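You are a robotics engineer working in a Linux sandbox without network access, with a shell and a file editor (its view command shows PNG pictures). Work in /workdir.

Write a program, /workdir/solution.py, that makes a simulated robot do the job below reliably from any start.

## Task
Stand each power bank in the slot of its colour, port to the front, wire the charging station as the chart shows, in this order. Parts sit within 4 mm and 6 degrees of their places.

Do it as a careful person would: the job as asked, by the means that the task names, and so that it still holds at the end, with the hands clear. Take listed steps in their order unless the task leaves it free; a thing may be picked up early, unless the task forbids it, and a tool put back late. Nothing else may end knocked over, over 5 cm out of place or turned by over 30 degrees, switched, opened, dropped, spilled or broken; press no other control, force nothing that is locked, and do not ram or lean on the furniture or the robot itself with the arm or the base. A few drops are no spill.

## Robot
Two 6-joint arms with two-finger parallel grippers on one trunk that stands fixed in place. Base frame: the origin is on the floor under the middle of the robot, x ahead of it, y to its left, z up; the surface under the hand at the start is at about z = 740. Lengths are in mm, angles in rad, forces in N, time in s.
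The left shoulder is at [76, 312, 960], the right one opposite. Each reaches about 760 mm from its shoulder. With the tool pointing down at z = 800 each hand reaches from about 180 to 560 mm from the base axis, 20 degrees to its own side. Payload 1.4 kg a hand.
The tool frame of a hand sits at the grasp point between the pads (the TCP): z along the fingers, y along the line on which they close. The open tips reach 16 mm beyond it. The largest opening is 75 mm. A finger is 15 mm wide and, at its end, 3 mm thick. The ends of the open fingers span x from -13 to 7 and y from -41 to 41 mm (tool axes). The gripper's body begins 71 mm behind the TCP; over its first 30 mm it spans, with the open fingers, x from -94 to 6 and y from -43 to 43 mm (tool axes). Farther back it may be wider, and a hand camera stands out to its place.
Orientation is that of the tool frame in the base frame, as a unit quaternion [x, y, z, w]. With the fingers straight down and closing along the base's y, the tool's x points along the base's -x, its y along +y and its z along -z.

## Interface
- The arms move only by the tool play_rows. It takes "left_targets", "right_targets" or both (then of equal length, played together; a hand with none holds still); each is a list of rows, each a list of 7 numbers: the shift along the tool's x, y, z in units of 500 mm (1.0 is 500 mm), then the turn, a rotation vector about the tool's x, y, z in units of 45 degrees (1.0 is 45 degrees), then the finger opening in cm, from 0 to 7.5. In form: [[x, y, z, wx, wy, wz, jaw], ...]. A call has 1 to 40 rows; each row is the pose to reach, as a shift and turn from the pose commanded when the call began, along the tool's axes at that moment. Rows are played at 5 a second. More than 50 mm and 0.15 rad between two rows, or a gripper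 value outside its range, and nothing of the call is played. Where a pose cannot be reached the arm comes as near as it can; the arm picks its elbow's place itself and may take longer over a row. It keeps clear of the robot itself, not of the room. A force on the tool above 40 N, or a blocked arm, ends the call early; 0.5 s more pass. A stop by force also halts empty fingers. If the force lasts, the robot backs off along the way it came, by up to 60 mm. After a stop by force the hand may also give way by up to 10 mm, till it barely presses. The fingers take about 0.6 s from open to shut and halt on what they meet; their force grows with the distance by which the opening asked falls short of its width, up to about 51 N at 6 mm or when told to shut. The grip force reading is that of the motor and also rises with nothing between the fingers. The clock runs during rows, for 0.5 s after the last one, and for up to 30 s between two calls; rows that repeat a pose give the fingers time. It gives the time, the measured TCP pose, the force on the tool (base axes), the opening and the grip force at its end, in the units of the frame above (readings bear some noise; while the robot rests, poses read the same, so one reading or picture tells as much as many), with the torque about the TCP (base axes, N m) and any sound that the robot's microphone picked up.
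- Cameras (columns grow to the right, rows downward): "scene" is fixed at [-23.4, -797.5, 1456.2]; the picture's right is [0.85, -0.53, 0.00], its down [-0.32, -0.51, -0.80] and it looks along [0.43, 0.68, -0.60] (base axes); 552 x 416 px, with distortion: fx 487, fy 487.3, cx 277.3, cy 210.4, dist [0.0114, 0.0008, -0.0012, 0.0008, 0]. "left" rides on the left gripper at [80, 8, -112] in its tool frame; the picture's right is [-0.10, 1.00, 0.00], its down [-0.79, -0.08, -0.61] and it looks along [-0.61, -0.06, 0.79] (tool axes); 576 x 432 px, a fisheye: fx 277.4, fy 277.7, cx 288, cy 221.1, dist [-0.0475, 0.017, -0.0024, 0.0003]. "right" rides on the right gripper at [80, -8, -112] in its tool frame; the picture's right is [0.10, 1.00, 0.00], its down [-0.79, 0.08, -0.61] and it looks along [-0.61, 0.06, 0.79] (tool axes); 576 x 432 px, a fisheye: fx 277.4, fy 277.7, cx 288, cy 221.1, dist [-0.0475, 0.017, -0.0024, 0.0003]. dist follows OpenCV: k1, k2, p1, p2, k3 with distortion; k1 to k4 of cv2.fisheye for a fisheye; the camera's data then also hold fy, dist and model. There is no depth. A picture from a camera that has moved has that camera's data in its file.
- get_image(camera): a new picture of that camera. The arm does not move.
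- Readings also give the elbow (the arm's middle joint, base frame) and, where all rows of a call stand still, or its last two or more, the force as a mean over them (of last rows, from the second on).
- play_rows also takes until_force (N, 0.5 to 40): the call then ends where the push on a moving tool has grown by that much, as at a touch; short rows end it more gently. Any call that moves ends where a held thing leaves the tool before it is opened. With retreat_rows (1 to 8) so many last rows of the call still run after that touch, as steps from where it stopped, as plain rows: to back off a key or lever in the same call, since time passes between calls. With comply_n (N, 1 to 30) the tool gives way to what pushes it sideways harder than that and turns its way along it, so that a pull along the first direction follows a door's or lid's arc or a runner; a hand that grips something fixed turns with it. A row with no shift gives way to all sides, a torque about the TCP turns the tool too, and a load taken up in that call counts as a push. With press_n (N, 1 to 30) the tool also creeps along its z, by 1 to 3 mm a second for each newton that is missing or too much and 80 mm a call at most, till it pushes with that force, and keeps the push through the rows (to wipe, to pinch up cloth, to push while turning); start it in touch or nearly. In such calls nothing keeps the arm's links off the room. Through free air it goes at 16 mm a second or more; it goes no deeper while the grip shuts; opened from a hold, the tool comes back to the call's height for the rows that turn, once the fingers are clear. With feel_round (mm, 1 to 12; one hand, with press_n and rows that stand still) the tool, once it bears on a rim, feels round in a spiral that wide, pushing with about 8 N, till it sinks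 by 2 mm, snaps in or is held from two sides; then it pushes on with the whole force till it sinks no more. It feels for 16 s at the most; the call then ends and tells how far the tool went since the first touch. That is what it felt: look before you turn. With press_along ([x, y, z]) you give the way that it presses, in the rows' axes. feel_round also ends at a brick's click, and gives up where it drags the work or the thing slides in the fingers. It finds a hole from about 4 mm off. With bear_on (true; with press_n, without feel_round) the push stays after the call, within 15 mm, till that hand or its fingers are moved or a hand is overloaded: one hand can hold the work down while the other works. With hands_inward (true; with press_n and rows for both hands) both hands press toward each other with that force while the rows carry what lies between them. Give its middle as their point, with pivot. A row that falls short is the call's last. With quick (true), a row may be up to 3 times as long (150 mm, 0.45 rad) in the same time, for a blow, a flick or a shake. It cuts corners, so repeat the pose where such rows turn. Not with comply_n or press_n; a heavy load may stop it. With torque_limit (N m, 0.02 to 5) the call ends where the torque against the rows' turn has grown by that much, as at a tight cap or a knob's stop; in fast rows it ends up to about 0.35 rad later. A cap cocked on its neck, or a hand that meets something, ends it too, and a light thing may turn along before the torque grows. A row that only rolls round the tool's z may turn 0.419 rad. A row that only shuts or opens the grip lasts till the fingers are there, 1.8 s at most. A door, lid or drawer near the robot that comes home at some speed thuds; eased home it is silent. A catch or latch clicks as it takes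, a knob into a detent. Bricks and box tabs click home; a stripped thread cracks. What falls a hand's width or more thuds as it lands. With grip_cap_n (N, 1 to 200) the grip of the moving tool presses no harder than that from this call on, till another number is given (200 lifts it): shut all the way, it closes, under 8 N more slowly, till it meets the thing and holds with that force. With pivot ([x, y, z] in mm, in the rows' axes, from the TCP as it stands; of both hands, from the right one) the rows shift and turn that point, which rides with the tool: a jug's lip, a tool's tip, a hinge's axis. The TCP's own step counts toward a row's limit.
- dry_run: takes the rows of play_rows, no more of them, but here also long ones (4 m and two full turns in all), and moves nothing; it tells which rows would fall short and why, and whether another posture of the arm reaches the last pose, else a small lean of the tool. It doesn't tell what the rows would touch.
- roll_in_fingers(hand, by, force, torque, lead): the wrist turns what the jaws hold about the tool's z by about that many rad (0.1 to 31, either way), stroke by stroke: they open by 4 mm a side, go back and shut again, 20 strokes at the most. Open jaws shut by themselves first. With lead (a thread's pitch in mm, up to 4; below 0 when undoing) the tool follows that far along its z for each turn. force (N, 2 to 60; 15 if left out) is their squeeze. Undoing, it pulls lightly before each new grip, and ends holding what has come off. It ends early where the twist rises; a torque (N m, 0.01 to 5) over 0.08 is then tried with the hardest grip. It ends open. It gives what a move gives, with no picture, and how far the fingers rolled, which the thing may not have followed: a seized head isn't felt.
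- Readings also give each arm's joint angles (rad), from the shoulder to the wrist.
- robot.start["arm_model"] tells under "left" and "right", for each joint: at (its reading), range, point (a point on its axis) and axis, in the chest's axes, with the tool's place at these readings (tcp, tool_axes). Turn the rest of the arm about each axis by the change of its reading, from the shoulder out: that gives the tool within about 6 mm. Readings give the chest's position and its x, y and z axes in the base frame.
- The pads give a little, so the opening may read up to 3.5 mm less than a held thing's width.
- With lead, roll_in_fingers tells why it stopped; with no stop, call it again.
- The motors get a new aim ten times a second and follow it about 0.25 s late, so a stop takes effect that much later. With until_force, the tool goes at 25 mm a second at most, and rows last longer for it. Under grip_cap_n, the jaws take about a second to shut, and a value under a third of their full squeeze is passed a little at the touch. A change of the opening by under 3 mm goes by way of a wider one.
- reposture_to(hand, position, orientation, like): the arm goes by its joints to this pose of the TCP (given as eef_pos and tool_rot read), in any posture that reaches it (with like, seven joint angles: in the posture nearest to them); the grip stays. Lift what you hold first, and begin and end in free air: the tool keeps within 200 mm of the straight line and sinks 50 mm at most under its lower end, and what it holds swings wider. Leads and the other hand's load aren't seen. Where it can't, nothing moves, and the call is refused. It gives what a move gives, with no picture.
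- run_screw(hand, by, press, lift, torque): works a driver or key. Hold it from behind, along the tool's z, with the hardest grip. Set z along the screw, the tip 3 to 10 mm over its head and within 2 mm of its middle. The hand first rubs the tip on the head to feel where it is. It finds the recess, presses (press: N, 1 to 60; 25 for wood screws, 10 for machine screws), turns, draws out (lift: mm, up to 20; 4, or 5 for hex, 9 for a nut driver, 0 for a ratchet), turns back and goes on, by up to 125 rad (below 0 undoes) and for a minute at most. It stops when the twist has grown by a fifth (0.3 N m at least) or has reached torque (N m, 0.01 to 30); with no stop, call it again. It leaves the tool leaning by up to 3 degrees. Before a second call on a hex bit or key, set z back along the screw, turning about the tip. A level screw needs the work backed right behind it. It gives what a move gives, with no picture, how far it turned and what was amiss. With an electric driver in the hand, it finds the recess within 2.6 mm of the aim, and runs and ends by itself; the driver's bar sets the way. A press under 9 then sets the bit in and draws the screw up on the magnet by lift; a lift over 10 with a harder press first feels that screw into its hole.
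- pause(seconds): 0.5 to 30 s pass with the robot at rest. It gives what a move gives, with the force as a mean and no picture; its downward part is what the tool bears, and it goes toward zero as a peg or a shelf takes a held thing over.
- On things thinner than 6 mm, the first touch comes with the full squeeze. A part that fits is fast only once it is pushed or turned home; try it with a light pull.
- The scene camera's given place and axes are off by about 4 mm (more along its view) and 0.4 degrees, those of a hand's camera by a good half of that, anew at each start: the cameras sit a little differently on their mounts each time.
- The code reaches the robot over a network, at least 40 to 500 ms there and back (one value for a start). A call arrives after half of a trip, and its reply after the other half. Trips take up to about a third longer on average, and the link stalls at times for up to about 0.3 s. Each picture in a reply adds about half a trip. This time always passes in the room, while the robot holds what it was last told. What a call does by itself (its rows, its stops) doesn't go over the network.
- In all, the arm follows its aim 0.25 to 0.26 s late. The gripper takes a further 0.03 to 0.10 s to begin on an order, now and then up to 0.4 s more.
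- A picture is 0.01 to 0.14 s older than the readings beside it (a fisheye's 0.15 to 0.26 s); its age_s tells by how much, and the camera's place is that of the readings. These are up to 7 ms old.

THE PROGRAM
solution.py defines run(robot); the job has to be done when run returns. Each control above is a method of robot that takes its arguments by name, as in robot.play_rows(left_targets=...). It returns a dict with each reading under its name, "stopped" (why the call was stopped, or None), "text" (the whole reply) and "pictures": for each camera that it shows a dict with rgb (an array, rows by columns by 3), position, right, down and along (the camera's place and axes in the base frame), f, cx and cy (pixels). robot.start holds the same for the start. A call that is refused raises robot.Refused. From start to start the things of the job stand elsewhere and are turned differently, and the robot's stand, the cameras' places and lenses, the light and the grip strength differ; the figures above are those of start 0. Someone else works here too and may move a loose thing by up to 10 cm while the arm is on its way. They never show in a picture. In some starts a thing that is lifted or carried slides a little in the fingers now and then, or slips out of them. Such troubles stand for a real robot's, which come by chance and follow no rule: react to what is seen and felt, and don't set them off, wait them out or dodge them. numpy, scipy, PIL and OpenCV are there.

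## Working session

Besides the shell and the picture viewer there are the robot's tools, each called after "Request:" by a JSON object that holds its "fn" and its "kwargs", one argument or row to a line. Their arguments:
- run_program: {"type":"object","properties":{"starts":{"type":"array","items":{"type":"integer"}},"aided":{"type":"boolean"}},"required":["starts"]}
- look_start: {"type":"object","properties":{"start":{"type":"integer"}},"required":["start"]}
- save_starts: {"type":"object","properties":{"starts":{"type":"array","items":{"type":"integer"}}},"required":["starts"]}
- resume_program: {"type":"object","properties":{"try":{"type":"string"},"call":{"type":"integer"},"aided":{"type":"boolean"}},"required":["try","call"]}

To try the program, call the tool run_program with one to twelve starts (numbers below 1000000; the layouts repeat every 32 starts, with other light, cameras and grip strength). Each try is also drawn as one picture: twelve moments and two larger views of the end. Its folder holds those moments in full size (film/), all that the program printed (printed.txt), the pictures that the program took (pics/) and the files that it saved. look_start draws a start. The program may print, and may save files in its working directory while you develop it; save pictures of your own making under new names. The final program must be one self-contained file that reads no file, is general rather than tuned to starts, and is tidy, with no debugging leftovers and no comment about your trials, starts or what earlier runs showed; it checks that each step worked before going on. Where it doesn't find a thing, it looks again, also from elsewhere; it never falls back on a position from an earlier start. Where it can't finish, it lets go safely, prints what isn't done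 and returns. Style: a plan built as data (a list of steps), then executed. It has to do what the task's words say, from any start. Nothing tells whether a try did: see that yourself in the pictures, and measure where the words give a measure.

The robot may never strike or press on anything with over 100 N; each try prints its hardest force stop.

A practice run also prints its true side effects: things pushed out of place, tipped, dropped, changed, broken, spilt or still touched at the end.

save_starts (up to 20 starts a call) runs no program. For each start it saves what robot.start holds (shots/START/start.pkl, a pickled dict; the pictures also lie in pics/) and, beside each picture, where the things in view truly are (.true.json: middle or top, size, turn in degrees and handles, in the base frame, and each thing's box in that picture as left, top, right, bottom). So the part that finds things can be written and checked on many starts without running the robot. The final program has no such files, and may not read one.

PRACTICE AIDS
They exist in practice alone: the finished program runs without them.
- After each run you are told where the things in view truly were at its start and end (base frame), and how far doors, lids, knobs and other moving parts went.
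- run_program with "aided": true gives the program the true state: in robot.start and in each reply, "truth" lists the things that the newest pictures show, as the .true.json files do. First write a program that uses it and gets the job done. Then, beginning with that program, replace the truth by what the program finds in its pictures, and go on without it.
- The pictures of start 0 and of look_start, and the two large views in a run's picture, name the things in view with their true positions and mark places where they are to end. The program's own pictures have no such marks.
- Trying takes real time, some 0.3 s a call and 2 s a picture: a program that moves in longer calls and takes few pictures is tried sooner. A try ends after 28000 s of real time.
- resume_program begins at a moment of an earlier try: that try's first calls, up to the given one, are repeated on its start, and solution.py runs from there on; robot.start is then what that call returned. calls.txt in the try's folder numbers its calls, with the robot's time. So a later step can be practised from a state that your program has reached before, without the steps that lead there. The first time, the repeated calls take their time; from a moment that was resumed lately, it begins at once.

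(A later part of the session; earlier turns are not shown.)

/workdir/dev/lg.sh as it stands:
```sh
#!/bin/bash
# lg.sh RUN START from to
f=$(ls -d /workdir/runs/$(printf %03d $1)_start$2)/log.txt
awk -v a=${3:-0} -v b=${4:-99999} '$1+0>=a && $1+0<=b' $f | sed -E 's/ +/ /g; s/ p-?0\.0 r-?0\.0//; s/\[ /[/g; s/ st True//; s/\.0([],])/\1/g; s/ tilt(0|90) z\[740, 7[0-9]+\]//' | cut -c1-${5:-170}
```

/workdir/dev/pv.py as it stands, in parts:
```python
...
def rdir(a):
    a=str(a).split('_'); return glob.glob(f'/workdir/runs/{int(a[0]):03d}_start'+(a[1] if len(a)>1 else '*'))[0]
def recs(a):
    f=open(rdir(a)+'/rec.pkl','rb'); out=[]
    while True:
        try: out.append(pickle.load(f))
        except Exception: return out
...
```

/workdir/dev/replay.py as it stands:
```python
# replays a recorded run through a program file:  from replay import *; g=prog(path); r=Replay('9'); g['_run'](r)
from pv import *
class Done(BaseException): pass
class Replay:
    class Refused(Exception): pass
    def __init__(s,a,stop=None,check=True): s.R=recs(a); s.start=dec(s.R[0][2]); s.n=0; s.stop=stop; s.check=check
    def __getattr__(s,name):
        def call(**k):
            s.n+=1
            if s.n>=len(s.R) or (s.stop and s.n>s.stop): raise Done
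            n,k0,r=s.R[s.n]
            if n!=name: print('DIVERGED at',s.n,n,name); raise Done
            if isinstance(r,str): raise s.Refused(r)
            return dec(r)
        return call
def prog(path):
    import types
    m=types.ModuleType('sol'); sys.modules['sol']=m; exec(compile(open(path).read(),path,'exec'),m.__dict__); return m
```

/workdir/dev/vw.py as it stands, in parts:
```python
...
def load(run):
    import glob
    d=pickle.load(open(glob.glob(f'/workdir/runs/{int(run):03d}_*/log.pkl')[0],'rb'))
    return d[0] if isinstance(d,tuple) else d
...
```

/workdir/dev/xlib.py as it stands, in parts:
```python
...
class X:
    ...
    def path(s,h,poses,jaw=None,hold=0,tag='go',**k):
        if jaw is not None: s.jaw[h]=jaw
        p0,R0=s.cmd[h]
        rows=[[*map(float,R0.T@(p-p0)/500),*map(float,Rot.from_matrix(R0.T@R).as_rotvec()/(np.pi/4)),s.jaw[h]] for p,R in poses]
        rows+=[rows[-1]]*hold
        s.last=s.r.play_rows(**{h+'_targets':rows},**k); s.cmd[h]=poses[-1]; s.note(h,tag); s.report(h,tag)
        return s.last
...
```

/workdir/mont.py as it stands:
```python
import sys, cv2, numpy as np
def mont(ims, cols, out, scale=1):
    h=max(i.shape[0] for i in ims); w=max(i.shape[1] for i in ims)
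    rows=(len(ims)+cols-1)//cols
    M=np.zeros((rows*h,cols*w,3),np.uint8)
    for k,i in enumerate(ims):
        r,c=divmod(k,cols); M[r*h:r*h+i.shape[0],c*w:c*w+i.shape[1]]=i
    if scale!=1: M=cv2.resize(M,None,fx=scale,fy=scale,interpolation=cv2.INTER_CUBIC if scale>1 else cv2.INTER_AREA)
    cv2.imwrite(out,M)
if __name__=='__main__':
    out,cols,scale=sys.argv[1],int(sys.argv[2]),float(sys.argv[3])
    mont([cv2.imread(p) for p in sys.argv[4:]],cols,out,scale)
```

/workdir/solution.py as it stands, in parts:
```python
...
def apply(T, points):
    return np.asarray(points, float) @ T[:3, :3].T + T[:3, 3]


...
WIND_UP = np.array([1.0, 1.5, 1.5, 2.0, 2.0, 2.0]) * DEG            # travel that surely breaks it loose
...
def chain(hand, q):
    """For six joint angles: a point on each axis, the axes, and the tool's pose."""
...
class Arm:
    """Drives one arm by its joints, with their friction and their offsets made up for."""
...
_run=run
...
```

View /workdir/runs/016_start13/film.png

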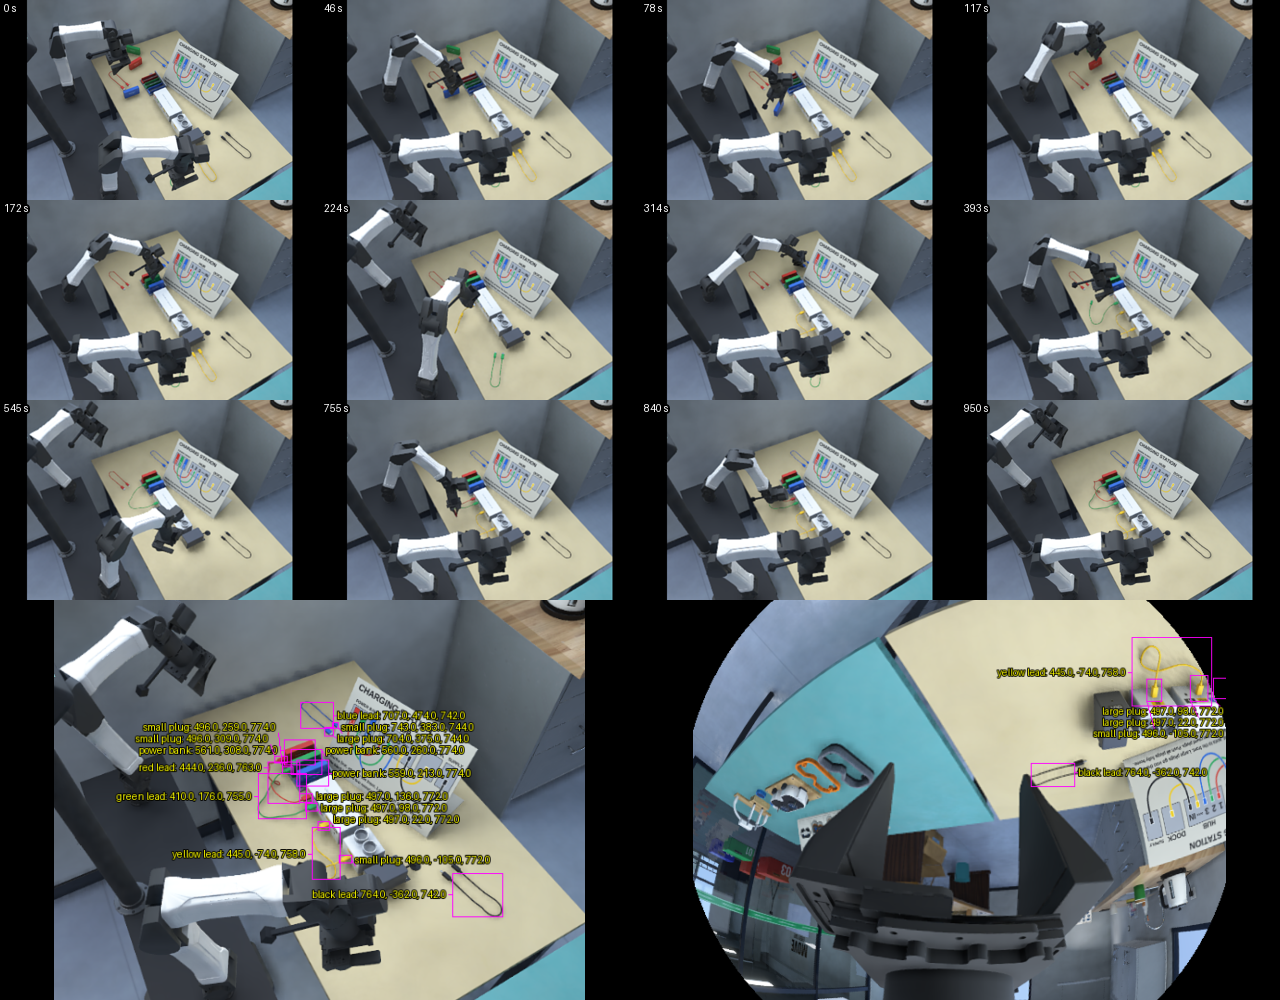

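```bash
cd /workdir; bash dev/lg.sh 16 13 0 9999 130 | grep -v "stroke miss\|see_held True\|AFTER False\|look_at" | head -230; cat runs/016_start13/printed.txt
```

```text
 15 32 station [514.5 53.9 740.1] h-1.2 chart [175.1 -5.9 -0.1] h17.9 p-0.0 r0.0
 15 32 red bank [544.6 457.9 768. ] h11.2 330
 15 32 green bank [591.1 586.9 768. ] h-50.1 422
 15 32 blue bank [413.3 244.5 768. ] h-2.8 269
 15 32 red large plug None 
 15 32 red small plug [424.6 333.6 744.5] h-76.4 284
 15 32 green large plug [466.3 -263.9 744.5] h49.4 297
 15 32 green small plug [435.7 -238.1 744.5] h49.6 286
 15 32 blue large plug [716.1 364. 744.5] h-80.3 374
 15 32 blue small plug [755.7 369.6 744.5] h-79.7 404
 15 32 yellow large plug [563.5 -284.5 744.5] h85.2 285
 15 32 yellow small plug [523.5 -282.4 744.5] h87.7 322
 15 32 black round plug [723.1 -282. 745.5] h97.6 392
 15 32 black round plug [763.3 -274.1 745.5] h97.3 425
 15 32 === stand blue
 17 38 found blue bank [413.7 245.6 768. ] h-3.2 230 | true power [404, 249, 768] h178
 19 41 see_again True [413.6 246.1 768. ] h176.9 fit 0.93/74 | true power [404, 249, 768] h178
 21 43 see_again True [413.6 246.2 768. ] h177.0 fit 0.92/74 | true power [404, 249, 768] h178
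 21 43 close_on left blue bank [413.6 246.2 776. ] yaw-3 lean-15 roll-0 open 46
 24 49 holding 21.7 hold [1.7 0. -5.3] h180.0 p-14.5 r-0.0
 24 49 set_down blue bank [406.1 116.3 768.2] h38.8 [408.4 118.1 772.9] yaw-141 lean-14 roll-0
 24 49 carry 127
 28 61 release blue bank [-114.8 61. 26.9] h40.1 p0.3 r1.1
 35 76 found blue bank [401.5 120. 768. ] h39.4 300 | true power [395, 123, 768] h40
 37 78 see_again True [401.3 120. 768. ] h38.8 fit 0.93/74 | true power [395, 123, 768] h40
 37 78 close_on left blue bank [401.3 120. 776. ] yaw39 lean-15 roll-0 open 46
 40 84 holding 21.6 hold [-2.3 0. -7.9] h-0.0 p15.1 r-0.0
 40 84 carry 189
 47 99 release blue bank [49.9 153. 35.9] h0.0 p-3.8 r0.3
 52 108 see_port blue bank True [0.84 0.75 -1.57] | true power [559, 213, 774] h0 tilt0 z[746, 802]
 52 108 === stand red
 54 114 found red bank [545.5 458.8 768. ] h10.8 236 | true power [531, 464, 768] h12
 56 117 see_again True [546.4 458.3 768. ] h11.1 fit 0.90/72 | true power [531, 464, 768] h12
 56 117 close_on left red bank [546.4 458.3 776. ] yaw11 lean-15 roll-0 open 46
 59 123 holding 21.7 hold [-3.6 0. -9.8] h-0.0 p15.5 r0.0
 59 123 carry 162
 64 133 release red bank [47.2 248.8 36.1] h-0.1 p-3.6 r-0.1
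 69 142 see_port red bank True [0.74 0.13 -1.37] | true power [559, 308, 774] h0 tilt0 z[746, 802]
 69 142 === stand green
 71 148 found green bank [596.5 586.2 768. ] h-49.9 239 | true power [574, 592, 768] h-49
 73 152 see_again True [590.5 585.3 768. ] h-50.1 fit 0.93/74 | true power [574, 592, 768] h-49
 73 152 close_on left green bank [590.5 585.3 776. ] yaw-50 lean-15 roll20 open 52
 77 162 holding 21.6 hold [-5.7 0. -12.6] h-0.0 p15.3 r0.0
 77 162 carry 338
 84 177 release green bank [50.6 200.4 35.7] h-0.0 p-4.0 r0.2
 89 186 see_port green bank True [0.66 0.56 -1.66] | true power [559, 260, 774] h0 tilt0 z[746, 802]
 89 186 === connect dark
 92 195 found black round plug [760.2 -269.7 745.5] h97.6 267 | true round [762, -262, 745] h103
 92 195 found black round plug [720.7 -277.7 745.5] h97.8 231 | true round [723, -271, 745] h103
 92 195 no grip black round plug
 92 195 no grip black round plug
 92 195 no grip black round plug
 92 195 TROUBLE in take : no way to grip the black round plug
 92 195 recover
 92 195 === connect dark
 94 197 found black round plug [760.7 -270. 745.5] h97.7 267 | true round [762, -262, 745] h103
 94 197 found black round plug [721. -278. 745.5] h98.0 232 | true round [723, -271, 745] h103
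 94 197 no grip black round plug
 94 197 no grip black round plug
 94 197 no grip black round plug
 94 197 TROUBLE in take : no way to grip the black round plug
 94 197 recover
 94 197 === connect dark
 96 199 found black round plug [719.7 -277.9 745.5] h98.4 231 | true round [723, -271, 745] h103
 96 199 found black round plug [758.7 -269.9 745.5] h97.7 265 | true round [762, -262, 745] h103
 96 199 no grip black round plug
 96 199 no grip black round plug
 96 199 no grip black round plug
 96 199 TROUBLE in take : no way to grip the black round plug
 96 199 recover
 96 199 === connect yellow
 98 204 found yellow small plug [522.9 -280.8 744.5] h87.0 207 | true small [525, -277, 744] h88
 98 204 found yellow large plug [562.8 -283.1 744.5] h86.8 222 | true large [565, -278, 744] h88
 100 209 see_again True [562.4 -283.5 744.5] h86.7 fit 0.96/44 st False | true large [565, -278, 744] h88
 100 209 close_on right yellow large plug [562.4 -283.5 743.3] yaw87 lean-33 roll0 open 30
 103 216 holding 14.8 hold [1. 0. 0.3] h0.0 p33.0 r0.0
 103 216 carry 349
 108 233 TOUCH large hub DOCK [0.28 0.37 -0.73]
 109 236 HEARD snap
 109 236 AFTER True [8.53 0.41 -0.45]
 109 236 release yellow large plug [-12.5 -37.7 31.6] h0.2 p0.2 r-0.1
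 113 240 see_seated hub DOCK True fit 0.93/37 [0.84 -0.02 -0.05 0.08 0.11 0.34] | true large [497, 22, 772] h0 tilt89 z[767, 777]
 113 240 === connect yellow
 115 244 found yellow small plug [421.1 99.2 744.5] h29.8 315 | true small [415, 102, 744] h29
 117 247 see_again True [421.6 99.5 744.5] h29.2 fit 0.92/32 | true small [415, 102, 744] h29
 117 247 close_on right yellow small plug [421.6 99.5 743.3] yaw29 lean-33 roll0 open 27
 120 254 holding 11.8 hold [-2.8 0. 3. ] h-0.0 p33.5 r0.0
 120 254 carry 198
 124 262 TOUCH small dock [-0.44 1.35 -0.52]
 125 266 HEARD snap
 125 266 AFTER True [5.13 1.61 -0.36]
 125 266 release yellow small plug [-13.9 -163.6 31.8] h0.6 p0.6 r0.1
 129 270 see_seated dock True fit 0.96/33 [0.52 0.46 -0.04 0.13 0.03 0.16] | true small [496, -105, 772] h0 tilt90 z[767, 777]
 129 270 === connect blue
 132 280 found blue small plug [757.4 368.2 744.5] h-79.9 270 | true small [743, 383, 744] h-80
 132 280 found blue large plug [717.3 362.2 744.5] h-80.4 235 | true large [704, 375, 744] h-80
 132 280 no grip blue small plug
 134 283 see_again True [717. 363.7 744.5] h-81.5 fit 0.94/44 st False | true large [704, 375, 744] h-80
 134 283 close_on left blue large plug [717. 363.7 747.4] yaw-50 lean-44 roll19 open 39
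 138 296 TROUBLE in close_on : the fingers don't get round the blue large plug
 138 296 recover
 138 296 === connect blue
 140 300 found blue small plug [754.4 368.6 744.5] h-79.7 266 | true small [743, 383, 744] h-80
 140 300 found blue large plug [714.8 362.7 744.5] h-80.5 231 | true large [704, 375, 744] h-80
 140 300 no grip blue small plug
 142 304 see_again True [717.2 363.5 744.5] h-81.6 fit 0.94/43 st False | true large [704, 375, 744] h-80
 142 304 close_on left blue large plug [717.2 363.5 747.4] yaw-50 lean-44 roll19 open 39
 146 316 TROUBLE in close_on : the fingers don't get round the blue large plug
 146 316 recover
 146 316 === connect blue
 148 320 found blue small plug [754. 368.5 744.5] h-80.2 261 | true small [743, 383, 744] h-80
 148 320 found blue large plug [714.5 362.4 744.5] h-77.7 227 | true large [704, 375, 744] h-80
 148 320 no grip blue small plug
 150 324 see_again True [717.6 364.3 744.5] h-80.9 fit 0.97/44 st False | true large [704, 375, 744] h-80
 152 327 see_again True [714.9 364.7 744.5] h-81.0 fit 0.94/42 st False | true large [704, 375, 744] h-80
 152 327 close_on left blue large plug [714.9 364.7 747.4] yaw-49 lean-44 roll19 open 39
 156 340 TROUBLE in close_on : the fingers don't get round the blue large plug
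 156 340 recover
 156 340 === connect green
 159 349 found green small plug [436.3 -238.7 744.5] h49.6 218 | true small [436, -234, 744] h51
 159 349 found green large plug [467.1 -264.6 744.5] h49.5 228 | true large [468, -259, 744] h51
 161 352 see_again True [466.7 -264.3 744.5] h49.4 fit 0.98/46 | true large [468, -259, 744] h51
 161 352 close_on right green large plug [466.7 -264.3 743.3] yaw49 lean-33 roll-0 open 30
 164 359 holding 15.0 hold [-1.3 0. 0.6] h-0.0 p33.2 r-0.0
 164 359 carry 375
 169 375 TOUCH large hub 2 [-0.37 2.03 -0.77]
 170 378 HEARD snap
 170 378 AFTER True [7.75 1.33 -1.09]
 170 378 release green large plug [-13.2 39.2 30.9] h0.4 p0.0 r0.6
 174 383 see_seated hub 2 True fit 0.91/36 [0.87 0.12 -0.15 0.13 0.28 0.2 ] | true large [497, 98, 772] h0 tilt89 z[767, 777]
 174 383 === connect green
 177 393 found green small plug [383.7 186.5 744.5] h51.7 277 | true small [375, 191, 744] h53
 179 398 see_again True [384.1 186.6 744.5] h51.7 fit 0.95/33 | true small [375, 191, 744] h53
 179 398 close_on left green small plug [384.1 186.6 743.3] yaw52 lean-33 roll-0 open 27
 182 404 holding 11.8 hold [1.8 0. -0.4] h0.0 p33.1 r-0.0
 182 404 carry 129
 184 408 see_port green bank False [] | true power [559, 260, 774] h0 tilt0 z[746, 802]
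 187 414 TOUCH small green bank [0.42 -1.81 -0.42]
 188 417 HEARD snap
 188 417 AFTER True [4.85 -1.27 1.17]
 188 417 release green small plug [-13.4 199.3 35.4] h0.1 p0.1 r0.3
 192 422 see_seated green bank False fit 0.34/14 [-0.39 -0.2 0.01 0.03 0.03 0.02] | true small [496, 259, 774] h0 tilt91 z[769, 77
 194 426 see_seated green bank False fit 0.28/14 [-0.16 -0.91 0.02 -0.03 0.01 0.36] | true small [496, 259, 774] h0 tilt91 z[769, 
 196 429 see_seated green bank False fit 0.25/10 [0.7 -0.45 -0.04 -0.01 -0.02 0.15] | true small [496, 259, 774] h0 tilt91 z[769, 
 198 433 see_seated green bank False fit 0.50/23 [-0.34 -0.94 0.15 -0. 0.06 0.23] | true small [496, 259, 774] h0 tilt91 z[769, 77
 198 433 TROUBLE in connect : the green small plug isn't home
 198 433 recover
 198 433 === connect green
 259 562 TROUBLE in find : the green small plug wasn't found
 259 562 recover
 259 562 === connect green
 321 696 TROUBLE in find : the green small plug wasn't found
 321 696 recover
 321 696 === connect red
 324 704 found red small plug [423.6 335. 744.5] h-77.6 229 | true small [414, 338, 744] h-76
 324 704 found red large plug [384.6 326. 744.5] h-76.6 214 | true large [375, 327, 744] h-76
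 326 709 see_again True [384.5 325.1 744.5] h-77.4 fit 0.97/45 | true large [375, 327, 744] h-76
 326 709 close_on left red large plug [384.5 325.1 743.3] yaw-77 lean-33 roll-0 open 30
 329 716 holding 14.8 hold [0.2 0. -0.4] h-0.0 p33.2 r-0.0
 329 716 carry 216
 334 733 TOUCH large hub 1 [1.57 -1.1 -0.87]
 335 736 HEARD snap
 335 736 AFTER True [9.33 -0.82 -1.12]
 335 736 release red large plug [-11.7 75.2 30.8] h-0.1 p-0.1 r-0.0
 339 740 see_seated hub 1 True fit 0.92/36 [0.53 0.06 -0.07 -0. 0.03 0. ] | true large [497, 136, 772] h0 tilt90 z[767, 777]
 339 740 === connect red
 341 744 found red small plug [351.5 57.5 746.5] h-102.9 p-0.0 r90.0 292 | true small [348, 60, 747] h-101
 343 749 see_again True [351.6 56.1 746.5] h-102.9 p-0.0 r90.0 fit 0.96/33 | true small [349, 60, 747] h-101
 343 749 close_on left red small plug [351.6 56.1 743.3] yaw-103 lean-33 roll0 open 23
 346 755 holding 8.1 hold [1.7 0. 0.8] h0.0 p32.9 r90.0
 346 755 set_down red small plug [407.7 267.7 757.3] h-1.2 p-0.0 r140.0 [406.6 269. 756.2] yaw-1 lean-33 roll50
 346 755 carry 187
 348 763 see_held False fit 0.00/0 change [0. 0. 0. 0. 0. 0.] open 8.1 st False
 349 766 release red small plug [-110.6 209. 13.8] h0.1 p0.2 r139.6
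 354 774 found red small plug [394.4 228.8 744.5] h173.9 232 | true small [386, 231, 745] h-7
 356 778 see_again True [396.1 228.3 744.5] h172.0 fit 0.91/31 | true small [386, 231, 745] h-7
 356 778 close_on left red small plug [396.1 228.3 743.3] yaw-8 lean-33 roll-0 open 27
 360 788 holding 11.8 hold [-7.7 0. 2.2] h180.0 p-34.6 r0.0
 360 788 set_down red small plug [405.7 177.8 745.3] h58.8 [401.8 171.2 747.9] yaw-121 lean-35 roll-0
 360 788 carry 62
 362 794 see_held False fit 0.21/4 change [0. 0. 0. 0. 0. 0.] open 11.8 st False
 363 797 release red small plug [-108.5 120.1 3.6] h59.8 p0.1 r-0.4
 368 806 found red small plug [400.4 168.6 744.5] h-79.9 230 | true small [392, 174, 750] h-91 tilt79 z[739, 762]
 370 810 see_again True [399.6 164.9 746.5] h-67.3 p0.0 r90.0 fit 0.79/27 | true small [392, 174, 750] h-91 tilt79 z[739, 762]
 372 813 see_again True [401.6 160.6 744.5] h-79.6 fit 0.39/13 | true small [392, 174, 750] h-91 tilt79 z[739, 762]
 374 815 see_again True [399.2 165.5 746.5] h-66.9 p0.0 r90.0 fit 0.75/26 | true small [392, 174, 750] h-91 tilt79 z[739, 762]
 376 818 see_again True [400.5 167.4 744.5] h-83.8 fit 0.47/18 | true small [392, 174, 750] h-91 tilt79 z[739, 762]
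 376 818 TROUBLE in take : the red small plug doesn't keep its place
 376 818 recover
 376 818 === connect red
 378 822 found red small plug [401.1 170.6 744.5] h-82.4 230 | true small [392, 174, 750] h-91 tilt79 z[739, 762]
 380 826 see_again True [398.8 166.2 746.5] h-70.7 p0.0 r90.0 fit 0.69/24 | true small [392, 174, 750] h-91 tilt79 z[739, 762]
 380 826 close_on left red small plug [398.8 166.2 745.3] yaw-71 lean-33 roll-0 open 27
 383 833 holding 8.1 hold [1. 0. 1.] h-0.0 p32.7 r90.0
 383 833 set_down red small plug [427.8 267.3 757.3] h-1.2 p0.0 r140.0 [427.5 268.4 756.4] yaw-1 lean-33 roll50
 383 833 carry 79
 385 838 see_held False fit 0.00/0 change [0. 0. 0. 0. 0. 0.] open 8.1
 386 840 release red small plug [-86.4 208.1 15.5] h0.2 p-0.6 r139.4
 391 850 found red small plug [424.9 262.8 744.5] h0.8 239 | true small [414, 264, 750] h-1 tilt79 z[739, 760]
 393 853 see_again True [430.6 261.6 744.5] h3.1 fit 0.47/16 | true small [414, 264, 750] h-1 tilt79 z[739, 760]
 393 853 close_on left red small plug [430.6 261.6 743.3] yaw3 lean-33 roll-0 open 27
 397 863 holding 14.3 hold [-3.9 0. 2.3] h-0.0 p33.6 r-0.0
 397 863 carry 79
 399 866 see_held False fit 0.48/4 change [0. 0. 0. 0. 0. 0.] open 14.3
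 399 866 see_port red bank False [] | true power [559, 308, 774] h0 tilt0 z[746, 802]
 402 872 TOUCH small red bank [-6.1 0.38 -2.19]
 405 875 see_held False fit 0.26/4 change [0. 0. 0. 0. 0. 0.] open 14.3
 405 875 see_port red bank False [] | true power [561, 308, 774] h0 tilt0 z[746, 802]
 408 882 TOUCH small red bank [-6.48 -0.73 -2.43]
 411 885 see_held False fit 0.38/3 change [0. 0. 0. 0. 0. 0.] open 14.3
 411 885 see_port red bank False [] | true power [561, 308, 774] h0 tilt0 z[746, 802]
 414 891 TOUCH small red bank [-6.37 0.02 -2.4 ]
 414 891 TROUBLE in push_in : the red small plug doesn't find its port
 414 891 recover
 415 893 set_down red small plug [427.7 267.4 745.3] h-1.2 [432.3 267.3 745.5] yaw-1 lean-34 roll-0
 415 893 carry 53
 417 895 see_held False fit 0.21/5 change [0. 0. 0. 0. 0. 0.] open 14.3
 418 898 release red small plug [-92.2 210.5 4.3] h0.2 p0.7 r0.4
 421 903 === connect red
 423 906 found red small plug [431.3 272.5 744.5] h-19.5 235 | true small [421, 275, 747] h-19 tilt82 z[739, 756]
 425 910 see_again True [432.5 271.2 744.5] h-19.5 fit 0.79/26 | true small [421, 275, 747] h-19 tilt82 z[739, 756]
 425 910 close_on left red small plug [432.5 271.2 743.3] yaw-19 lean-33 roll0 open 27
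 428 916 holding 12.2 hold [-0.2 0. -0.1] h-0.0 p32.7 r0.0
 428 916 carry 58
 430 918 see_held False fit 0.54/4 change [0. 0. 0. 0. 0. 0.] open 12.1
 430 918 see_port red bank False [] | true power [561, 308, 774] h0 tilt0 z[746, 802]
 433 924 TOUCH small red bank [0.94 0.12 -1.58]
 434 928 HEARD snap
 434 928 AFTER True [7.37 -0.18 1.27]
 434 928 release red small plug [-10.9 248. 35.3] h-0.0 p-0.5 r0.1
Trying again: no way to grip the black round plug.
Trying again: no way to grip the black round plug.
Trying again: no way to grip the black round plug.
Trying again: the fingers don't get round the blue large plug.
Trying again: the fingers don't get round the blue large plug.
Trying again: the fingers don't get round the blue large plug.
Trying again: the green small plug isn't home.
Trying again: the green small plug wasn't found.
Trying again: the green small plug wasn't found.
Trying again: the red small plug doesn't keep its place.
Trying again: the red small plug doesn't find its port.
Trying again: the red small plug isn't home.
Not done: the red small plug is not in its place.
Not done: the green small plug is not in its place.
Not done: the blue large plug is not in its place.
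Not done: the blue small plug is not in its place.
Not done: the black round plug is not in its place.
Not done: the black round plug is not in its place.
```

```bash
cd /workdir; bash dev/lg.sh 16 13 132 156 150 | grep "stroke\|close_on"; cat > dev/jt.py <<'E'
# jt.py RUN from to : joints, aims and forces per call
from replay import *
import io,contextlib
np.set_printoptions(precision=1,suppress=True,linewidth=220)
a=sys.argv[1]; lo,hi=int(sys.argv[2]),int(sys.argv[3])
m=prog(rdir(a)+'/solution.py'); r=Replay(a,hi); op=m.Arm.play
def play(s,aims,*A,**k):
    try: op(s,aims,*A,**k)
    finally:
        if r.n>=lo: print(r.n,s.hand[0],'q',s.motors/m.DEG,'aim-q',(s.aim-s.motors)/m.DEG,'tip',m.apply(s.tool,m.FINGERTIP),'F',s.reply[s.hand+'_contact_force'],file=sys.stderr)
m.Arm.play=play
try:
    with contextlib.redirect_stdout(io.StringIO()): m._run(r)
except Done: pass
E
cd dev; python3 jt.py 16_13 132 139; python3 - <<'E'
from pv import *
R=recs('16_13')
print(R[135][2]['text'])
print(R[0][2]['arm_model']['left'])
E
```

```text
 134 283 close_on left blue large plug [717. 363.7 747.4] yaw-50 lean-44 roll19 open 39
 135 287 stroke miss [2.61 1.37 5.12] F [-10.4, -2.4, 1.5]
 136 290 stroke miss [3.6 0.66 7.28] F [-9.5, -0.8, 2.2]
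 137 294 stroke miss [3.49 2.42 9.22] F [-11.3, -2.2, 3.1]
 138 296 TROUBLE in close_on : the fingers don't get round the blue large plug
 142 304 close_on left blue large plug [717.2 363.5 747.4] yaw-50 lean-44 roll19 open 39
 143 307 stroke miss [3.18 0.65 5.18] F [-11.4, -1.7, 2.6]
 144 311 stroke miss [4.49 2.22 7.06] F [-11.5, -1.4, 3.4]
 145 314 stroke miss [5.11 1.73 9.49] F [-10.8, -1.7, 3.7]
 146 316 TROUBLE in close_on : the fingers don't get round the blue large plug
 152 327 close_on left blue large plug [714.9 364.7 747.4] yaw-49 lean-44 roll19 open 39
 153 330 stroke miss [2.92 1.33 5.29] F [-11.1, -1.5, 3.1]
 154 334 stroke miss [4.47 1. 7.67] F [-8.7, -0.8, 4.2]
 155 338 stroke miss [4.3 2.15 9.12] F [-11.4, -1.6, 3.8]
 156 340 TROUBLE in close_on : the fingers don't get round the blue large plug
time: 286.7
left_eef_pos: [698.2, 382.4, 758.0]
left_tool_rot: [0.403, 0.823, -0.044, 0.398]
left_contact_force: [-10.4, -2.4, 1.5]
left_mean force: [-10.63, -1.63, 2.68]
left_wrist_torque: [-0.02, 0.05, -0.07]
left_opening: 39.6
left_grip_force: 0.0
left_joint angles: [-0.215, 1.316, 0.0, 0.761, 0.408, 1.028, -0.937]
left_elbow: [328.9, 359.1, 1027.0]
right_eef_pos: [297.5, -411.6, 1075.9]
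right_tool_rot: [0.209, 0.951, -0.048, 0.221]
right_contact_force: [0.9, 0.1, -1.6]
right_mean force: [0.64, 0.79, -1.83]
right_wrist_torque: [-0.09, -0.05, -0.08]
right_opening: 24.8
right_grip_force: 0.0
right_joint angles: [-0.44, -0.222, 0.0, 1.653, 1.255, 1.569, -0.005]
right_elbow: [26.1, -284.0, 1218.0]
left joints allow a turn about the tool's z of: [1.047, -0.524]
chest position: [0.0, -0.1, 959.9]
chest axes: [[1.0, 0.0, 0.0], [0.0, 1.0, 0.0], [0.0, 0.0, 1.0]]
{'at': [0.18867, 0.12025, 0.0, 1.51146, 1.4954, 1.58808, 0.18151], 'range': [[-2.58309, 3.01942], [-1.53589, 2.05949], [0.0, 0.0], [0.03491, 3.05433], [-1.53589, 1.53589], [0.03491, 3.10669], [-2.05949, 2.05949]], 'point': [[60.0, 300.0, -40.9], [79.6, 296.2, 0.0], [79.6, 296.2, 0.0], [110.8, 290.3, 262.1], [354.5, 243.7, 307.1], [394.4, 236.2, 233.7], [356.2, 244.1, 197.8]], 'axis': [[0.0, 0.0, -1.0], [0.1875, 0.9823, 0.0], [0.0, 0.0, 0.0], [0.1875, 0.9823, 0.0], [0.1875, 0.9823, 0.0], [0.9822, -0.1875, 0.0145], [-0.0175, -0.0142, 0.9997]], 'slides': [False, False, False, False, False, False, False], 'tcp': [314.5, 246.2, 66.1], 'tool_axes': [[-0.9998, 0.0071, -0.0174], [0.0069, 0.9999, 0.0143], [0.0175, 0.0142, -0.9997]]}133 l q [ 13.33  65.08  54.69  22.78 -30.97 -53.29] aim-q [ 0.46  2.36 -2.16 -1.06 -1.19 -1.  ] tip [701.42 370.91 793.8 ] F [-9.2, -2.7, 1.2]
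135 l q [ 12.31  75.41  43.64  23.41 -31.11 -53.68] aim-q [-0.56  2.13 -1.34 -1.5   1.15  0.9 ] tip [719.64 365.03 752.51] F [-10.4, -2.4, 1.5]
136 l q [ 12.08  74.65  45.33  22.1  -30.52 -53.4 ] aim-q [-0.37  2.55 -1.85 -1.04  0.59  0.66] tip [719.33 363.64 752.67] F [-9.5, -0.8, 2.2]
137 l q [ 12.33  74.52  45.61  22.1  -30.98 -53.4 ] aim-q [-0.59  2.48 -1.24 -1.72  1.03  0.64] tip [718.08 365.41 752.61] F [-11.3, -2.2, 3.1]
138 l q [ 13.74  66.6   53.51  23.59 -32.   -54.78] aim-q [ 0.44 -1.95 -0.03  2.15 -1.13 -0.91] tip [699.96 372.69 781.91] F [8.8, 1.8, -2.4]
139 l q [ 8.01 55.73 63.55 24.63 -4.    1.09] aim-q [-0.42 -2.55  1.09  1.27  1.    0.69] tip [661.85 360.65 811.66] F [7.7, 1.1, -2.2]
```

```bash
cd /workdir/dev; python3 jt.py 16_8 295 303; python3 jt.py 16_8 199 206;  python3 jt.py 16_8 219 228
```

```text
295 l q [-36.63   1.98 153.65  -4.63 -16.5  -27.39] aim-q [-0.67  0.1   0.89 -0.96 -0.67 -0.02] tip [254.09 120.12 779.89] F [-0.8, -1.0, 3.1]
297 l q [-38.28  14.14 154.28 -17.08 -15.93 -25.72] aim-q [-2.1   3.27  0.73 -4.83  1.29  0.99] tip [255.21 112.27 743.02] F [-7.2, 10.9, 31.8]
298 l q [-38.66  14.55 153.57 -17.32 -15.51 -25.61] aim-q [-1.8   3.21  0.77 -4.3   0.92  0.95] tip [258.77 108.46 743.64] F [-7.2, 9.7, 31.0]
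299 l q [-38.81  14.68 153.44 -17.27 -15.42 -25.2 ] aim-q [-1.93  3.38  0.51 -4.32  0.96  0.79] tip [258.61 107.94 743.43] F [-6.8, 10.0, 30.9]
300 l q [-36.53   0.89 152.53  -4.51 -17.14 -27.78] aim-q [-0.67 -1.96 -0.75  0.96 -0.51 -0.14] tip [261.65 112.93 788.05] F [-0.8, -0.6, -2.8]
301 l q [-47.2   -0.62 121.66  48.6    4.43  24.69] aim-q [-1.24  0.34  1.18 -1.02  0.95  1.01] tip [231.02 115.16 885.6 ] F [0.4, 0.0, 2.1]
303 l q [-36.51   1.77 154.09  -5.   -16.61 -27.1 ] aim-q [-0.71  0.15  0.64 -0.86 -0.53  0.08] tip [253.46 120.48 779.34] F [-0.3, 0.0, 3.2]
199 l q [-56.98  58.04  59.99  48.27 -30.57 -68.93] aim-q [-1.28  1.44 -1.68 -0.77 -0.73 -0.26] tip [ 306.14 -162.01  785.55] F [-4.8, 6.8, 0.5]
201 l q [-58.65  62.47  60.47  42.61 -29.91 -67.73] aim-q [-1.32  2.55 -0.17 -0.94  0.88  0.95] tip [ 295.55 -173.38  745.99] F [-1.5, 4.2, 6.8]
202 l q [-58.71  62.86  59.71  43.53 -30.18 -67.77] aim-q [-1.58  2.43  0.39 -2.11  1.21  1.35] tip [ 294.33 -172.88  745.93] F [0.7, 3.7, 7.0]
203 l q [-58.97  63.16  58.98  44.39 -30.17 -66.29] aim-q [-1.63  2.4   0.92 -3.22  1.26  0.23] tip [ 290.99 -172.53  746.31] F [0.9, 2.6, 9.3]
204 l q [-57.07  59.45  57.99  49.61 -29.88 -69.5 ] aim-q [-0.27 -2.5  -1.5   1.4   1.01 -0.4 ] tip [ 302.99 -162.89  777.03] F [0.6, -1.4, -1.4]
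205 l q [ 25.27 -11.98  94.81  71.9    0.38   0.01] aim-q [ 0.31 -1.72  1.3   1.14  0.59  0.77] tip [ 292.85  413.79 1051.18] F [2.6, 0.5, 2.8]
206 r q [ 27.47   4.3  130.    36.72   3.41  16.79] aim-q [ 0.52  0.98  0.89 -1.64  0.86  0.77] tip [ 283.53 -182.41  835.73] F [-0.5, -0.7, 2.0]
219 l q [-10.15  69.24  43.58  35.37 -27.33 -51.11] aim-q [-1.06 -3.66  2.46 -1.82  0.85 -0.25] tip [655.61 151.49 772.41] F [9.9, -1.2, -1.9]
221 l q [-11.72  77.3   34.78  33.12 -26.58 -49.62] aim-q [-1.24 -0.22  2.43 -2.4   0.98  1.28] tip [674.69 133.29 746.7 ] F [-7.7, 1.6, 1.7]
222 l q [-12.07  76.3   37.28  31.67 -26.4  -49.28] aim-q [-1.13  0.08  1.55 -1.96  0.92  1.17] tip [671.17 130.08 744.59] F [-7.9, 2.2, 1.8]
223 l q [-12.34  75.25  39.18  31.24 -26.12 -48.87] aim-q [-1.06  0.32  1.2  -2.37  0.75  0.96] tip [666.72 128.47 744.6 ] F [-9.4, 2.4, 1.0]
224 l q [-12.37  75.31  39.01  30.86 -25.99 -48.82] aim-q [-1.02  0.26  1.38 -1.99  0.62  0.91] tip [668.9  127.94 745.66] F [-6.3, 2.5, 2.0]
225 l q [-12.29  75.35  38.69  31.1  -26.1  -48.88] aim-q [-1.11  0.23  1.7  -2.23  0.72  0.96] tip [669.61 128.75 746.91] F [3.1, -0.2, 0.1]
226 l q [-10.24  69.09  44.18  34.9  -27.1  -50.3 ] aim-q [-0.12 -3.61  2.1   0.35 -1.13 -0.49] tip [654.29 148.83 770.78] F [8.9, -2.0, -1.3]
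227 l q [-18.83  49.25  75.16  14.59   7.16   8.08] aim-q [-1.12 -3.23  1.66 -1.36  0.94  1.31] tip [614.7  141.12 807.94] F [7.6, -2.1, -1.1]
229 l q [-18.83  49.25  75.16  14.59   7.16   8.08] aim-q [-1.12 -3.23  1.66 -1.36  0.94  1.31] tip [614.7  141.12 807.94] F [7.6, -2.1, -1.1]
```

```bash
cd /workdir/dev; cat > fr.py <<'E'
from replay import *
import io,contextlib
np.set_printoptions(precision=2,suppress=True,linewidth=220)
def collect(a):
    m=prog(rdir(a)+'/solution.py'); r=Replay(a); of=m.Arm.follow; out=[]
    def follow(s,path,rest=2,jaw=None,free=True):
        steps=np.diff([s.joints,*path],axis=0); of(s,path,rest,jaw,free)
        if free and rest:
            d=np.zeros(6)
            for j,mv in enumerate(steps[-5:].T):
                if (mv*mv[-1]>0).all() and abs(mv.sum())>m.WIND_UP[j]: d[j]=np.sign(mv[-1])
            out.append((r.n,s.hand,s.motors,s.aim-s.motors,d,s.held is not None and s.held.is_bank))
    m.Arm.follow=follow
    try:
        with contextlib.redirect_stdout(io.StringIO()): m._run(r)
    except Done: pass
    return out
if __name__=='__main__':
    D={a:collect(a) for a in('16_0','16_2','16_8','16_13','15_0','15_13')}
    pickle.dump(D,open('../v/fr.pkl','wb'))
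E
time python3 fr.py; python3 - <<'E'
import pickle,numpy as np
D=pickle.load(open('/workdir/v/fr.pkl','rb'))
for a in ('16_8','16_2'):
  for h in ('left','right'):
    print(a,h,' '.join(f"{n}:{np.degrees(e[0])-.4*d[0]:.1f}" for n,hh,q,e,d,b in D[a] if hh==h and d[0]))
E
grep -n "STOPPED\|SHORT\|REFUSED" ../runs/016_start*/log.txt | cut -c1-220
```

```text
16_8 left 10:-0.1 12:-0.1 16:-0.1 18:-0.1 35:-0.0 37:0.1 52:-0.1 54:0.2 71:-0.1 73:-0.0 75:0.1 77:0.0 95:-0.0 108:-0.1 199:-0.9 209:-0.8 217:-0.6 219:-0.7 227:-0.7 229:-0.6 235:-0.8 237:-0.6 293:-1.1 317:-0.3
16_8 right 3:0.2 5:-0.3 111:-0.1 120:0.1 132:0.1 139:0.2 141:0.1 148:0.2 156:-0.1 160:-0.1 162:-0.1 164:-0.2 168:-0.1 170:-0.0 177:-0.0 190:0.1 206:0.1 246:-0.1 248:0.0 255:0.0 263:-0.0 265:0.2 276:0.1 278:0.2 282:-0.2 284:-0.0 286:0.1 288:-0.2 290:0.1
16_2 left 10:-0.2 12:0.0 16:0.1 18:0.1 37:0.0 44:0.0 56:-0.1 58:-0.0 72:0.0 93:-0.1 95:-0.1 97:0.0 118:0.2 120:-0.0 128:-0.1 192:0.0 194:0.0 196:-0.0 202:-0.1 204:-0.0 206:-0.0 213:-0.2 221:0.0 228:0.1 230:-0.1 240:0.1 242:-0.3 244:0.1 246:0.0 248:-0.1 250:-0.5 252:-0.1 254:0.1 256:-0.0 258:-0.0 260:-0.1 262:-0.1 264:-0.0 278:-0.1 280:0.1 282:0.1 284:0.1 286:0.1 288:0.1 290:0.3 292:-0.1 294:0.2 326:-0.0 328:-0.1 335:0.2 337:0.0 341:0.1 343:0.0 347:0.6 349:0.2 353:0.0 367:0.0 369:-0.2 371:0.0 378:0.2 386:-0.3 393:-0.3 395:-0.1 405:-0.2
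16_2 right 3:0.2 5:-0.0 123:0.1 125:-0.1 131:-0.2 133:-0.1 135:-0.0 137:-0.3 139:0.2 141:-0.1 143:-0.1 145:-0.0 147:0.0 149:-0.1 151:-0.1 153:-0.2 161:-0.0 166:0.1 167:-0.2 175:-0.0 177:-0.0 183:0.1 267:0.2 269:0.0 271:-0.0 273:0.0 275:-0.1 297:-0.1 299:-0.0 301:0.0 305:0.0 307:-0.3 309:-0.0 317:-0.1
../runs/016_start8/log.txt:107: 145   298 STOPPED stopped in row 10 (right hand): the arm was blocked; the commanded pose is now the measured one
real	1m44.457s
user	1m50.791s
sys	0m1.496s
```

```bash
cd /workdir/dev; python3 - <<'E'
from pv import *
R=recs('16_8')
for i in range(100,201):
    n,k,r=R[i]
    if n!='get_image' and ('left_targets' in k or k.get('hand')=='left' or 143<=i<=147):
        print(i,n,list(k),len(k.get('left_targets',[])),r['left_eef_pos'] if isinstance(r,dict) else r,[l for l in r['text'].split('\n') if not l.startswith(('left_','right_','chest','time','left joints','right joints'))])
E
python3 - <<'E'
import pickle,numpy as np,sys
sys.path.insert(0,'/workdir/dev')
from replay import *
m=prog('/workdir/solution.py')
D=pickle.load(open('/workdir/v/fr.pkl','rb'))
np.set_printoptions(precision=3,suppress=True,linewidth=220)
def tq(h,q):
    points, axes, tool = m.chain(h, q)
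    weights = np.array([14, 10, 4.4, 9.8])
    middles = np.r_[(points[1:4] + points[2:5]) / 2, [m.apply(tool, [-40, 0, -110])]]
    t=np.zeros(6)
    for j in (1,2,3): t[j]=weights[j - 1:] @ np.cross(m.UP, middles[j - 1:] - points[j]) @ axes[j]
    for j in (4,5): t[j]=weights[3]*np.cross(m.UP, middles[3] - points[j]) @ axes[j]
    return t/1000
for a in D:
  for h in ('left','right'):
    L=[x for x in D[a] if x[1]==h and not(a=='16_8' and h=='left' and x[0]>145)]
    s=f'{a} {h[0]} '
    for j in (0,1,2,3,4,5):
        X=[(x[4][j],tq(h,x[2])[j],np.degrees(x[3][j])) for x in L if x[4][j]]
        if len(X)<12: continue
        d,t,e=np.array(X).T; A=np.c_[d,d*abs(t),1+0*d,t] if j in(1,2,3) else np.c_[d,1+0*d]
        c=np.linalg.lstsq(A,e,rcond=None)[0]; s+=f'| J{j+1} {c.round(2)} {np.std(e-A@c):.2f} '
    print(s)
E
```

```text
100 play_rows ['left_targets'] 20 [492.7, 107.0, 837.8] []
102 play_rows ['left_targets'] 11 [489.9, 102.4, 810.8] []
103 play_rows ['left_targets'] 7 [501.1, 105.8, 810.2] []
104 play_rows ['left_targets'] 7 [501.2, 105.5, 801.6] []
105 play_rows ['left_targets'] 2 [500.1, 103.3, 802.8] []
106 play_rows ['left_targets'] 2 [500.1, 103.4, 802.8] []
107 play_rows ['left_targets'] 10 [500.4, 105.1, 846.0] []
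108 play_rows ['left_targets'] 14 [418.0, 102.3, 865.2] []
110 play_rows ['left_targets'] 17 [297.2, 411.3, 1076.2] []
143 play_rows ['right_targets'] 0 [296.2, 412.1, 1082.6] []
144 play_rows ['right_targets'] 0 [296.1, 412.1, 1082.7] []
145 play_rows ['right_targets'] 0 [296.2, 412.2, 1082.6] ['heard: snap', 'stops so far: 1', 'stopped in row 10 (right hand): the arm was blocked; the commanded pose is now the measured one']
146 reposture_to ['hand', 'position', 'like', 'orientation'] 0 [296.2, 412.1, 1082.6] ['stops so far: 1']
147 play_rows ['right_targets'] 0 [296.2, 412.1, 1082.6] ['heard: pop', 'stops so far: 1']
199 play_rows ['left_targets'] 29 [307.3, -170.8, 802.5] ['stops so far: 1']
16_0 l | J1 [ 0.38 -0.02] 0.09 | J2 [ 0.26  0.17  0.27 -0.08] 0.29 | J3 [ 0.95  0.03 -1.24  0.21] 0.27 | J4 [ 1.63 -0.38  0.   -0.33] 0.25 | J5 [ 1.04 -0.  ] 0.11 | J6 [ 0.7  -0.03] 0.15 
16_0 r | J1 [0.47 0.01] 0.11 | J2 [ 0.58  0.12 -0.12 -0.01] 0.15 | J3 [ 1.05 -0.04  0.31 -0.1 ] 0.21 | J4 [ 1.06 -0.7   0.25 -1.53] 0.18 | J5 [0.87 0.02] 0.10 | J6 [0.84 0.1 ] 0.16 
16_2 l | J1 [ 0.43 -0.01] 0.15 | J2 [ 0.62  0.12  0.05 -0.05] 0.22 | J3 [ 1.28 -0.04 -1.04  0.18] 0.33 | J4 [ 1.16  0.4   0.04 -0.11] 0.30 | J5 [0.99 0.  ] 0.19 | J6 [ 0.62 -0.02] 0.20 
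16_2 r | J1 [ 0.42 -0.04] 0.13 | J2 [ 0.17  0.16 -0.11 -0.01] 0.18 | J3 [ 0.4   0.14  0.41 -0.15] 0.30 | J4 [ 1.16  0.62 -0.07  0.29] 0.25 | J5 [1.18 0.02] 0.10 | J6 [0.7  0.03] 0.16 
16_8 l | J1 [ 0.45 -0.02] 0.08 | J2 [ 0.41  0.14  0.27 -0.07] 0.26 | J3 [ 2.34 -0.26 -0.67  0.09] 0.32 | J4 [ 0.88  0.94 -0.59  1.35] 0.50 | J5 [ 0.94 -0.06] 0.12 | J6 [ 0.69 -0.02] 0.13 
16_8 r | J1 [0.47 0.  ] 0.12 | J2 [ 0.63  0.12 -0.08 -0.03] 0.13 | J3 [ 0.41  0.12 -0.08 -0.01] 0.21 | J4 [ 1.18  0.8  -0.12  0.36] 0.22 | J5 [ 0.99 -0.  ] 0.15 | J6 [ 0.75 -0.03] 0.12 
16_13 l | J1 [0.42 0.12] 0.14 | J2 [ 0.47  0.14 -0.04 -0.02] 0.25 | J3 [ 0.61  0.11  0.41 -0.14] 0.40 | J4 [1.17 0.48 0.02 0.08] 0.36 | J5 [ 1.01 -0.05] 0.12 | J6 [ 0.84 -0.15] 0.16 
16_13 r | J1 [0.43 0.02] 0.10 | J2 [ 0.72  0.11 -0.08 -0.03] 0.29 | J3 [ 0.64  0.07 -0.65  0.14] 0.60 | J4 [ 0.87  1.13 -0.35  0.81] 0.28 | J5 [ 1.25 -0.02] 0.15 | J6 [ 0.83 -0.04] 0.17 
15_0 l | J1 [ 0.4 -0. ] 0.11 | J2 [ 0.35  0.14 -0.12 -0.03] 0.24 | J3 [ 1.11 -0.   -0.38  0.05] 0.29 | J4 [ 1.35  0.22 -0.01 -0.22] 0.23 | J5 [1.11 0.03] 0.12 | J6 [ 0.68 -0.01] 0.15 
15_0 r | J1 [ 0.46 -0.01] 0.11 | J2 [ 0.39  0.14 -0.2  -0.01] 0.32 | J3 [ 5.81 -0.88 -6.75  1.27] 0.55 | J4 [ 0.08  3.89 -0.78  3.1 ] 0.28 | J6 [0.81 0.03] 0.16 
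15_13 l | J1 [ 0.32 -0.  ] 0.21 | J2 [ 1.41  0.03  0.71 -0.11] 0.24 | J3 [ 3.59 -0.58 -3.63  0.76] 0.58 | J4 [ 1.17  0.33 -0.11  0.03] 0.22 | J6 [0.74 0.02] 0.14 
15_13 r 
```

```bash
cd /workdir/dev; python3 - <<'E'
from pv import *
for a in ('16_2','16_0','16_8'):
  R=recs(a); last={}
  print(a)
  for i,(n,k,r) in enumerate(R):
    if isinstance(r,dict) and r.get('heard'): print('   ',i,r['heard'])
    if n=='get_image':
        for t in r.get('truth') or []:
            if 'plug' in t['name'] and 768<t['centre'][2]<778 and t['foot_top_z'][1]<783:
                key=(t['name'],round(t['centre'][1]/12)); v=(t['centre'],(t['yaw']+270)%360-180,t['tilt'])
                if key not in last or abs(last[key][1]-v[1])>0.9 or abs(last[key][2]-v[2])>1.9: print(i,t['name'],v); last[key]=v
E
```

```text
16_2
168 small plug ([416.0, -54.0, 772.0], 1.0, 91)
    170 snap
174 small plug ([446.0, -55.0, 772.0], 0.0, 90)
184 large plug ([419.0, 69.0, 770.0], 0.0, 90)
    186 snap
214 large plug ([415.0, 110.0, 769.0], -1.0, 90)
    216 snap
220 large plug ([446.0, 110.0, 772.0], 0.0, 90)
229 large plug ([446.0, 112.0, 772.0], -6.0, 90)
231 small plug ([415.0, 264.0, 773.0], 0.0, 92)
    233 snap
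237 small plug ([445.0, 263.0, 774.0], -1.0, 91)
    320 snap
324 large plug ([447.0, 148.0, 772.0], 0.0, 91)
338 small plug ([407.0, 310.0, 775.0], -1.0, 96)
342 large plug ([446.0, 111.0, 772.0], -5.0, 90)
354 small plug ([358.0, 260.0, 772.0], 0.0, 95)
354 small plug ([445.0, 263.0, 774.0], -1.0, 90)
379 large plug ([417.0, 187.0, 774.0], 0.0, 91)
    381 snap
394 large plug ([446.0, 188.0, 772.0], -7.0, 90)
396 large plug ([446.0, 188.0, 772.0], -6.0, 90)
396 small plug ([416.0, 359.0, 775.0], 0.0, 91)
    398 snap
16_0
    138 snap
    159 snap
176 large plug ([414.0, -81.0, 769.0], 0.0, 89)
    178 snap
182 large plug ([447.0, -78.0, 772.0], 0.0, 90)
    189 pop
200 small plug ([419.0, -205.0, 772.0], 1.0, 90)
230 small plug ([368.0, 85.0, 771.0], 1.0, 85)
    248 snap
252 small plug ([446.0, -205.0, 772.0], 0.0, 89)
280 round plug ([446.0, -301.0, 772.0], -3.0, 91)
280 round plug ([447.0, -116.0, 773.0], 1.0, 88)
    289 snap
293 large plug ([447.0, 36.0, 772.0], 0.0, 91)
304 small plug ([417.0, 208.0, 775.0], 0.0, 90)
    306 snap
16_8
121 round plug ([407.0, -173.0, 770.0], 0.0, 90)
    123 snap
    145 snap
    147 pop
178 large plug ([417.0, -128.0, 773.0], 0.0, 91)
    181 snap
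256 large plug ([415.0, -53.0, 774.0], 0.0, 90)
    258 snap
```

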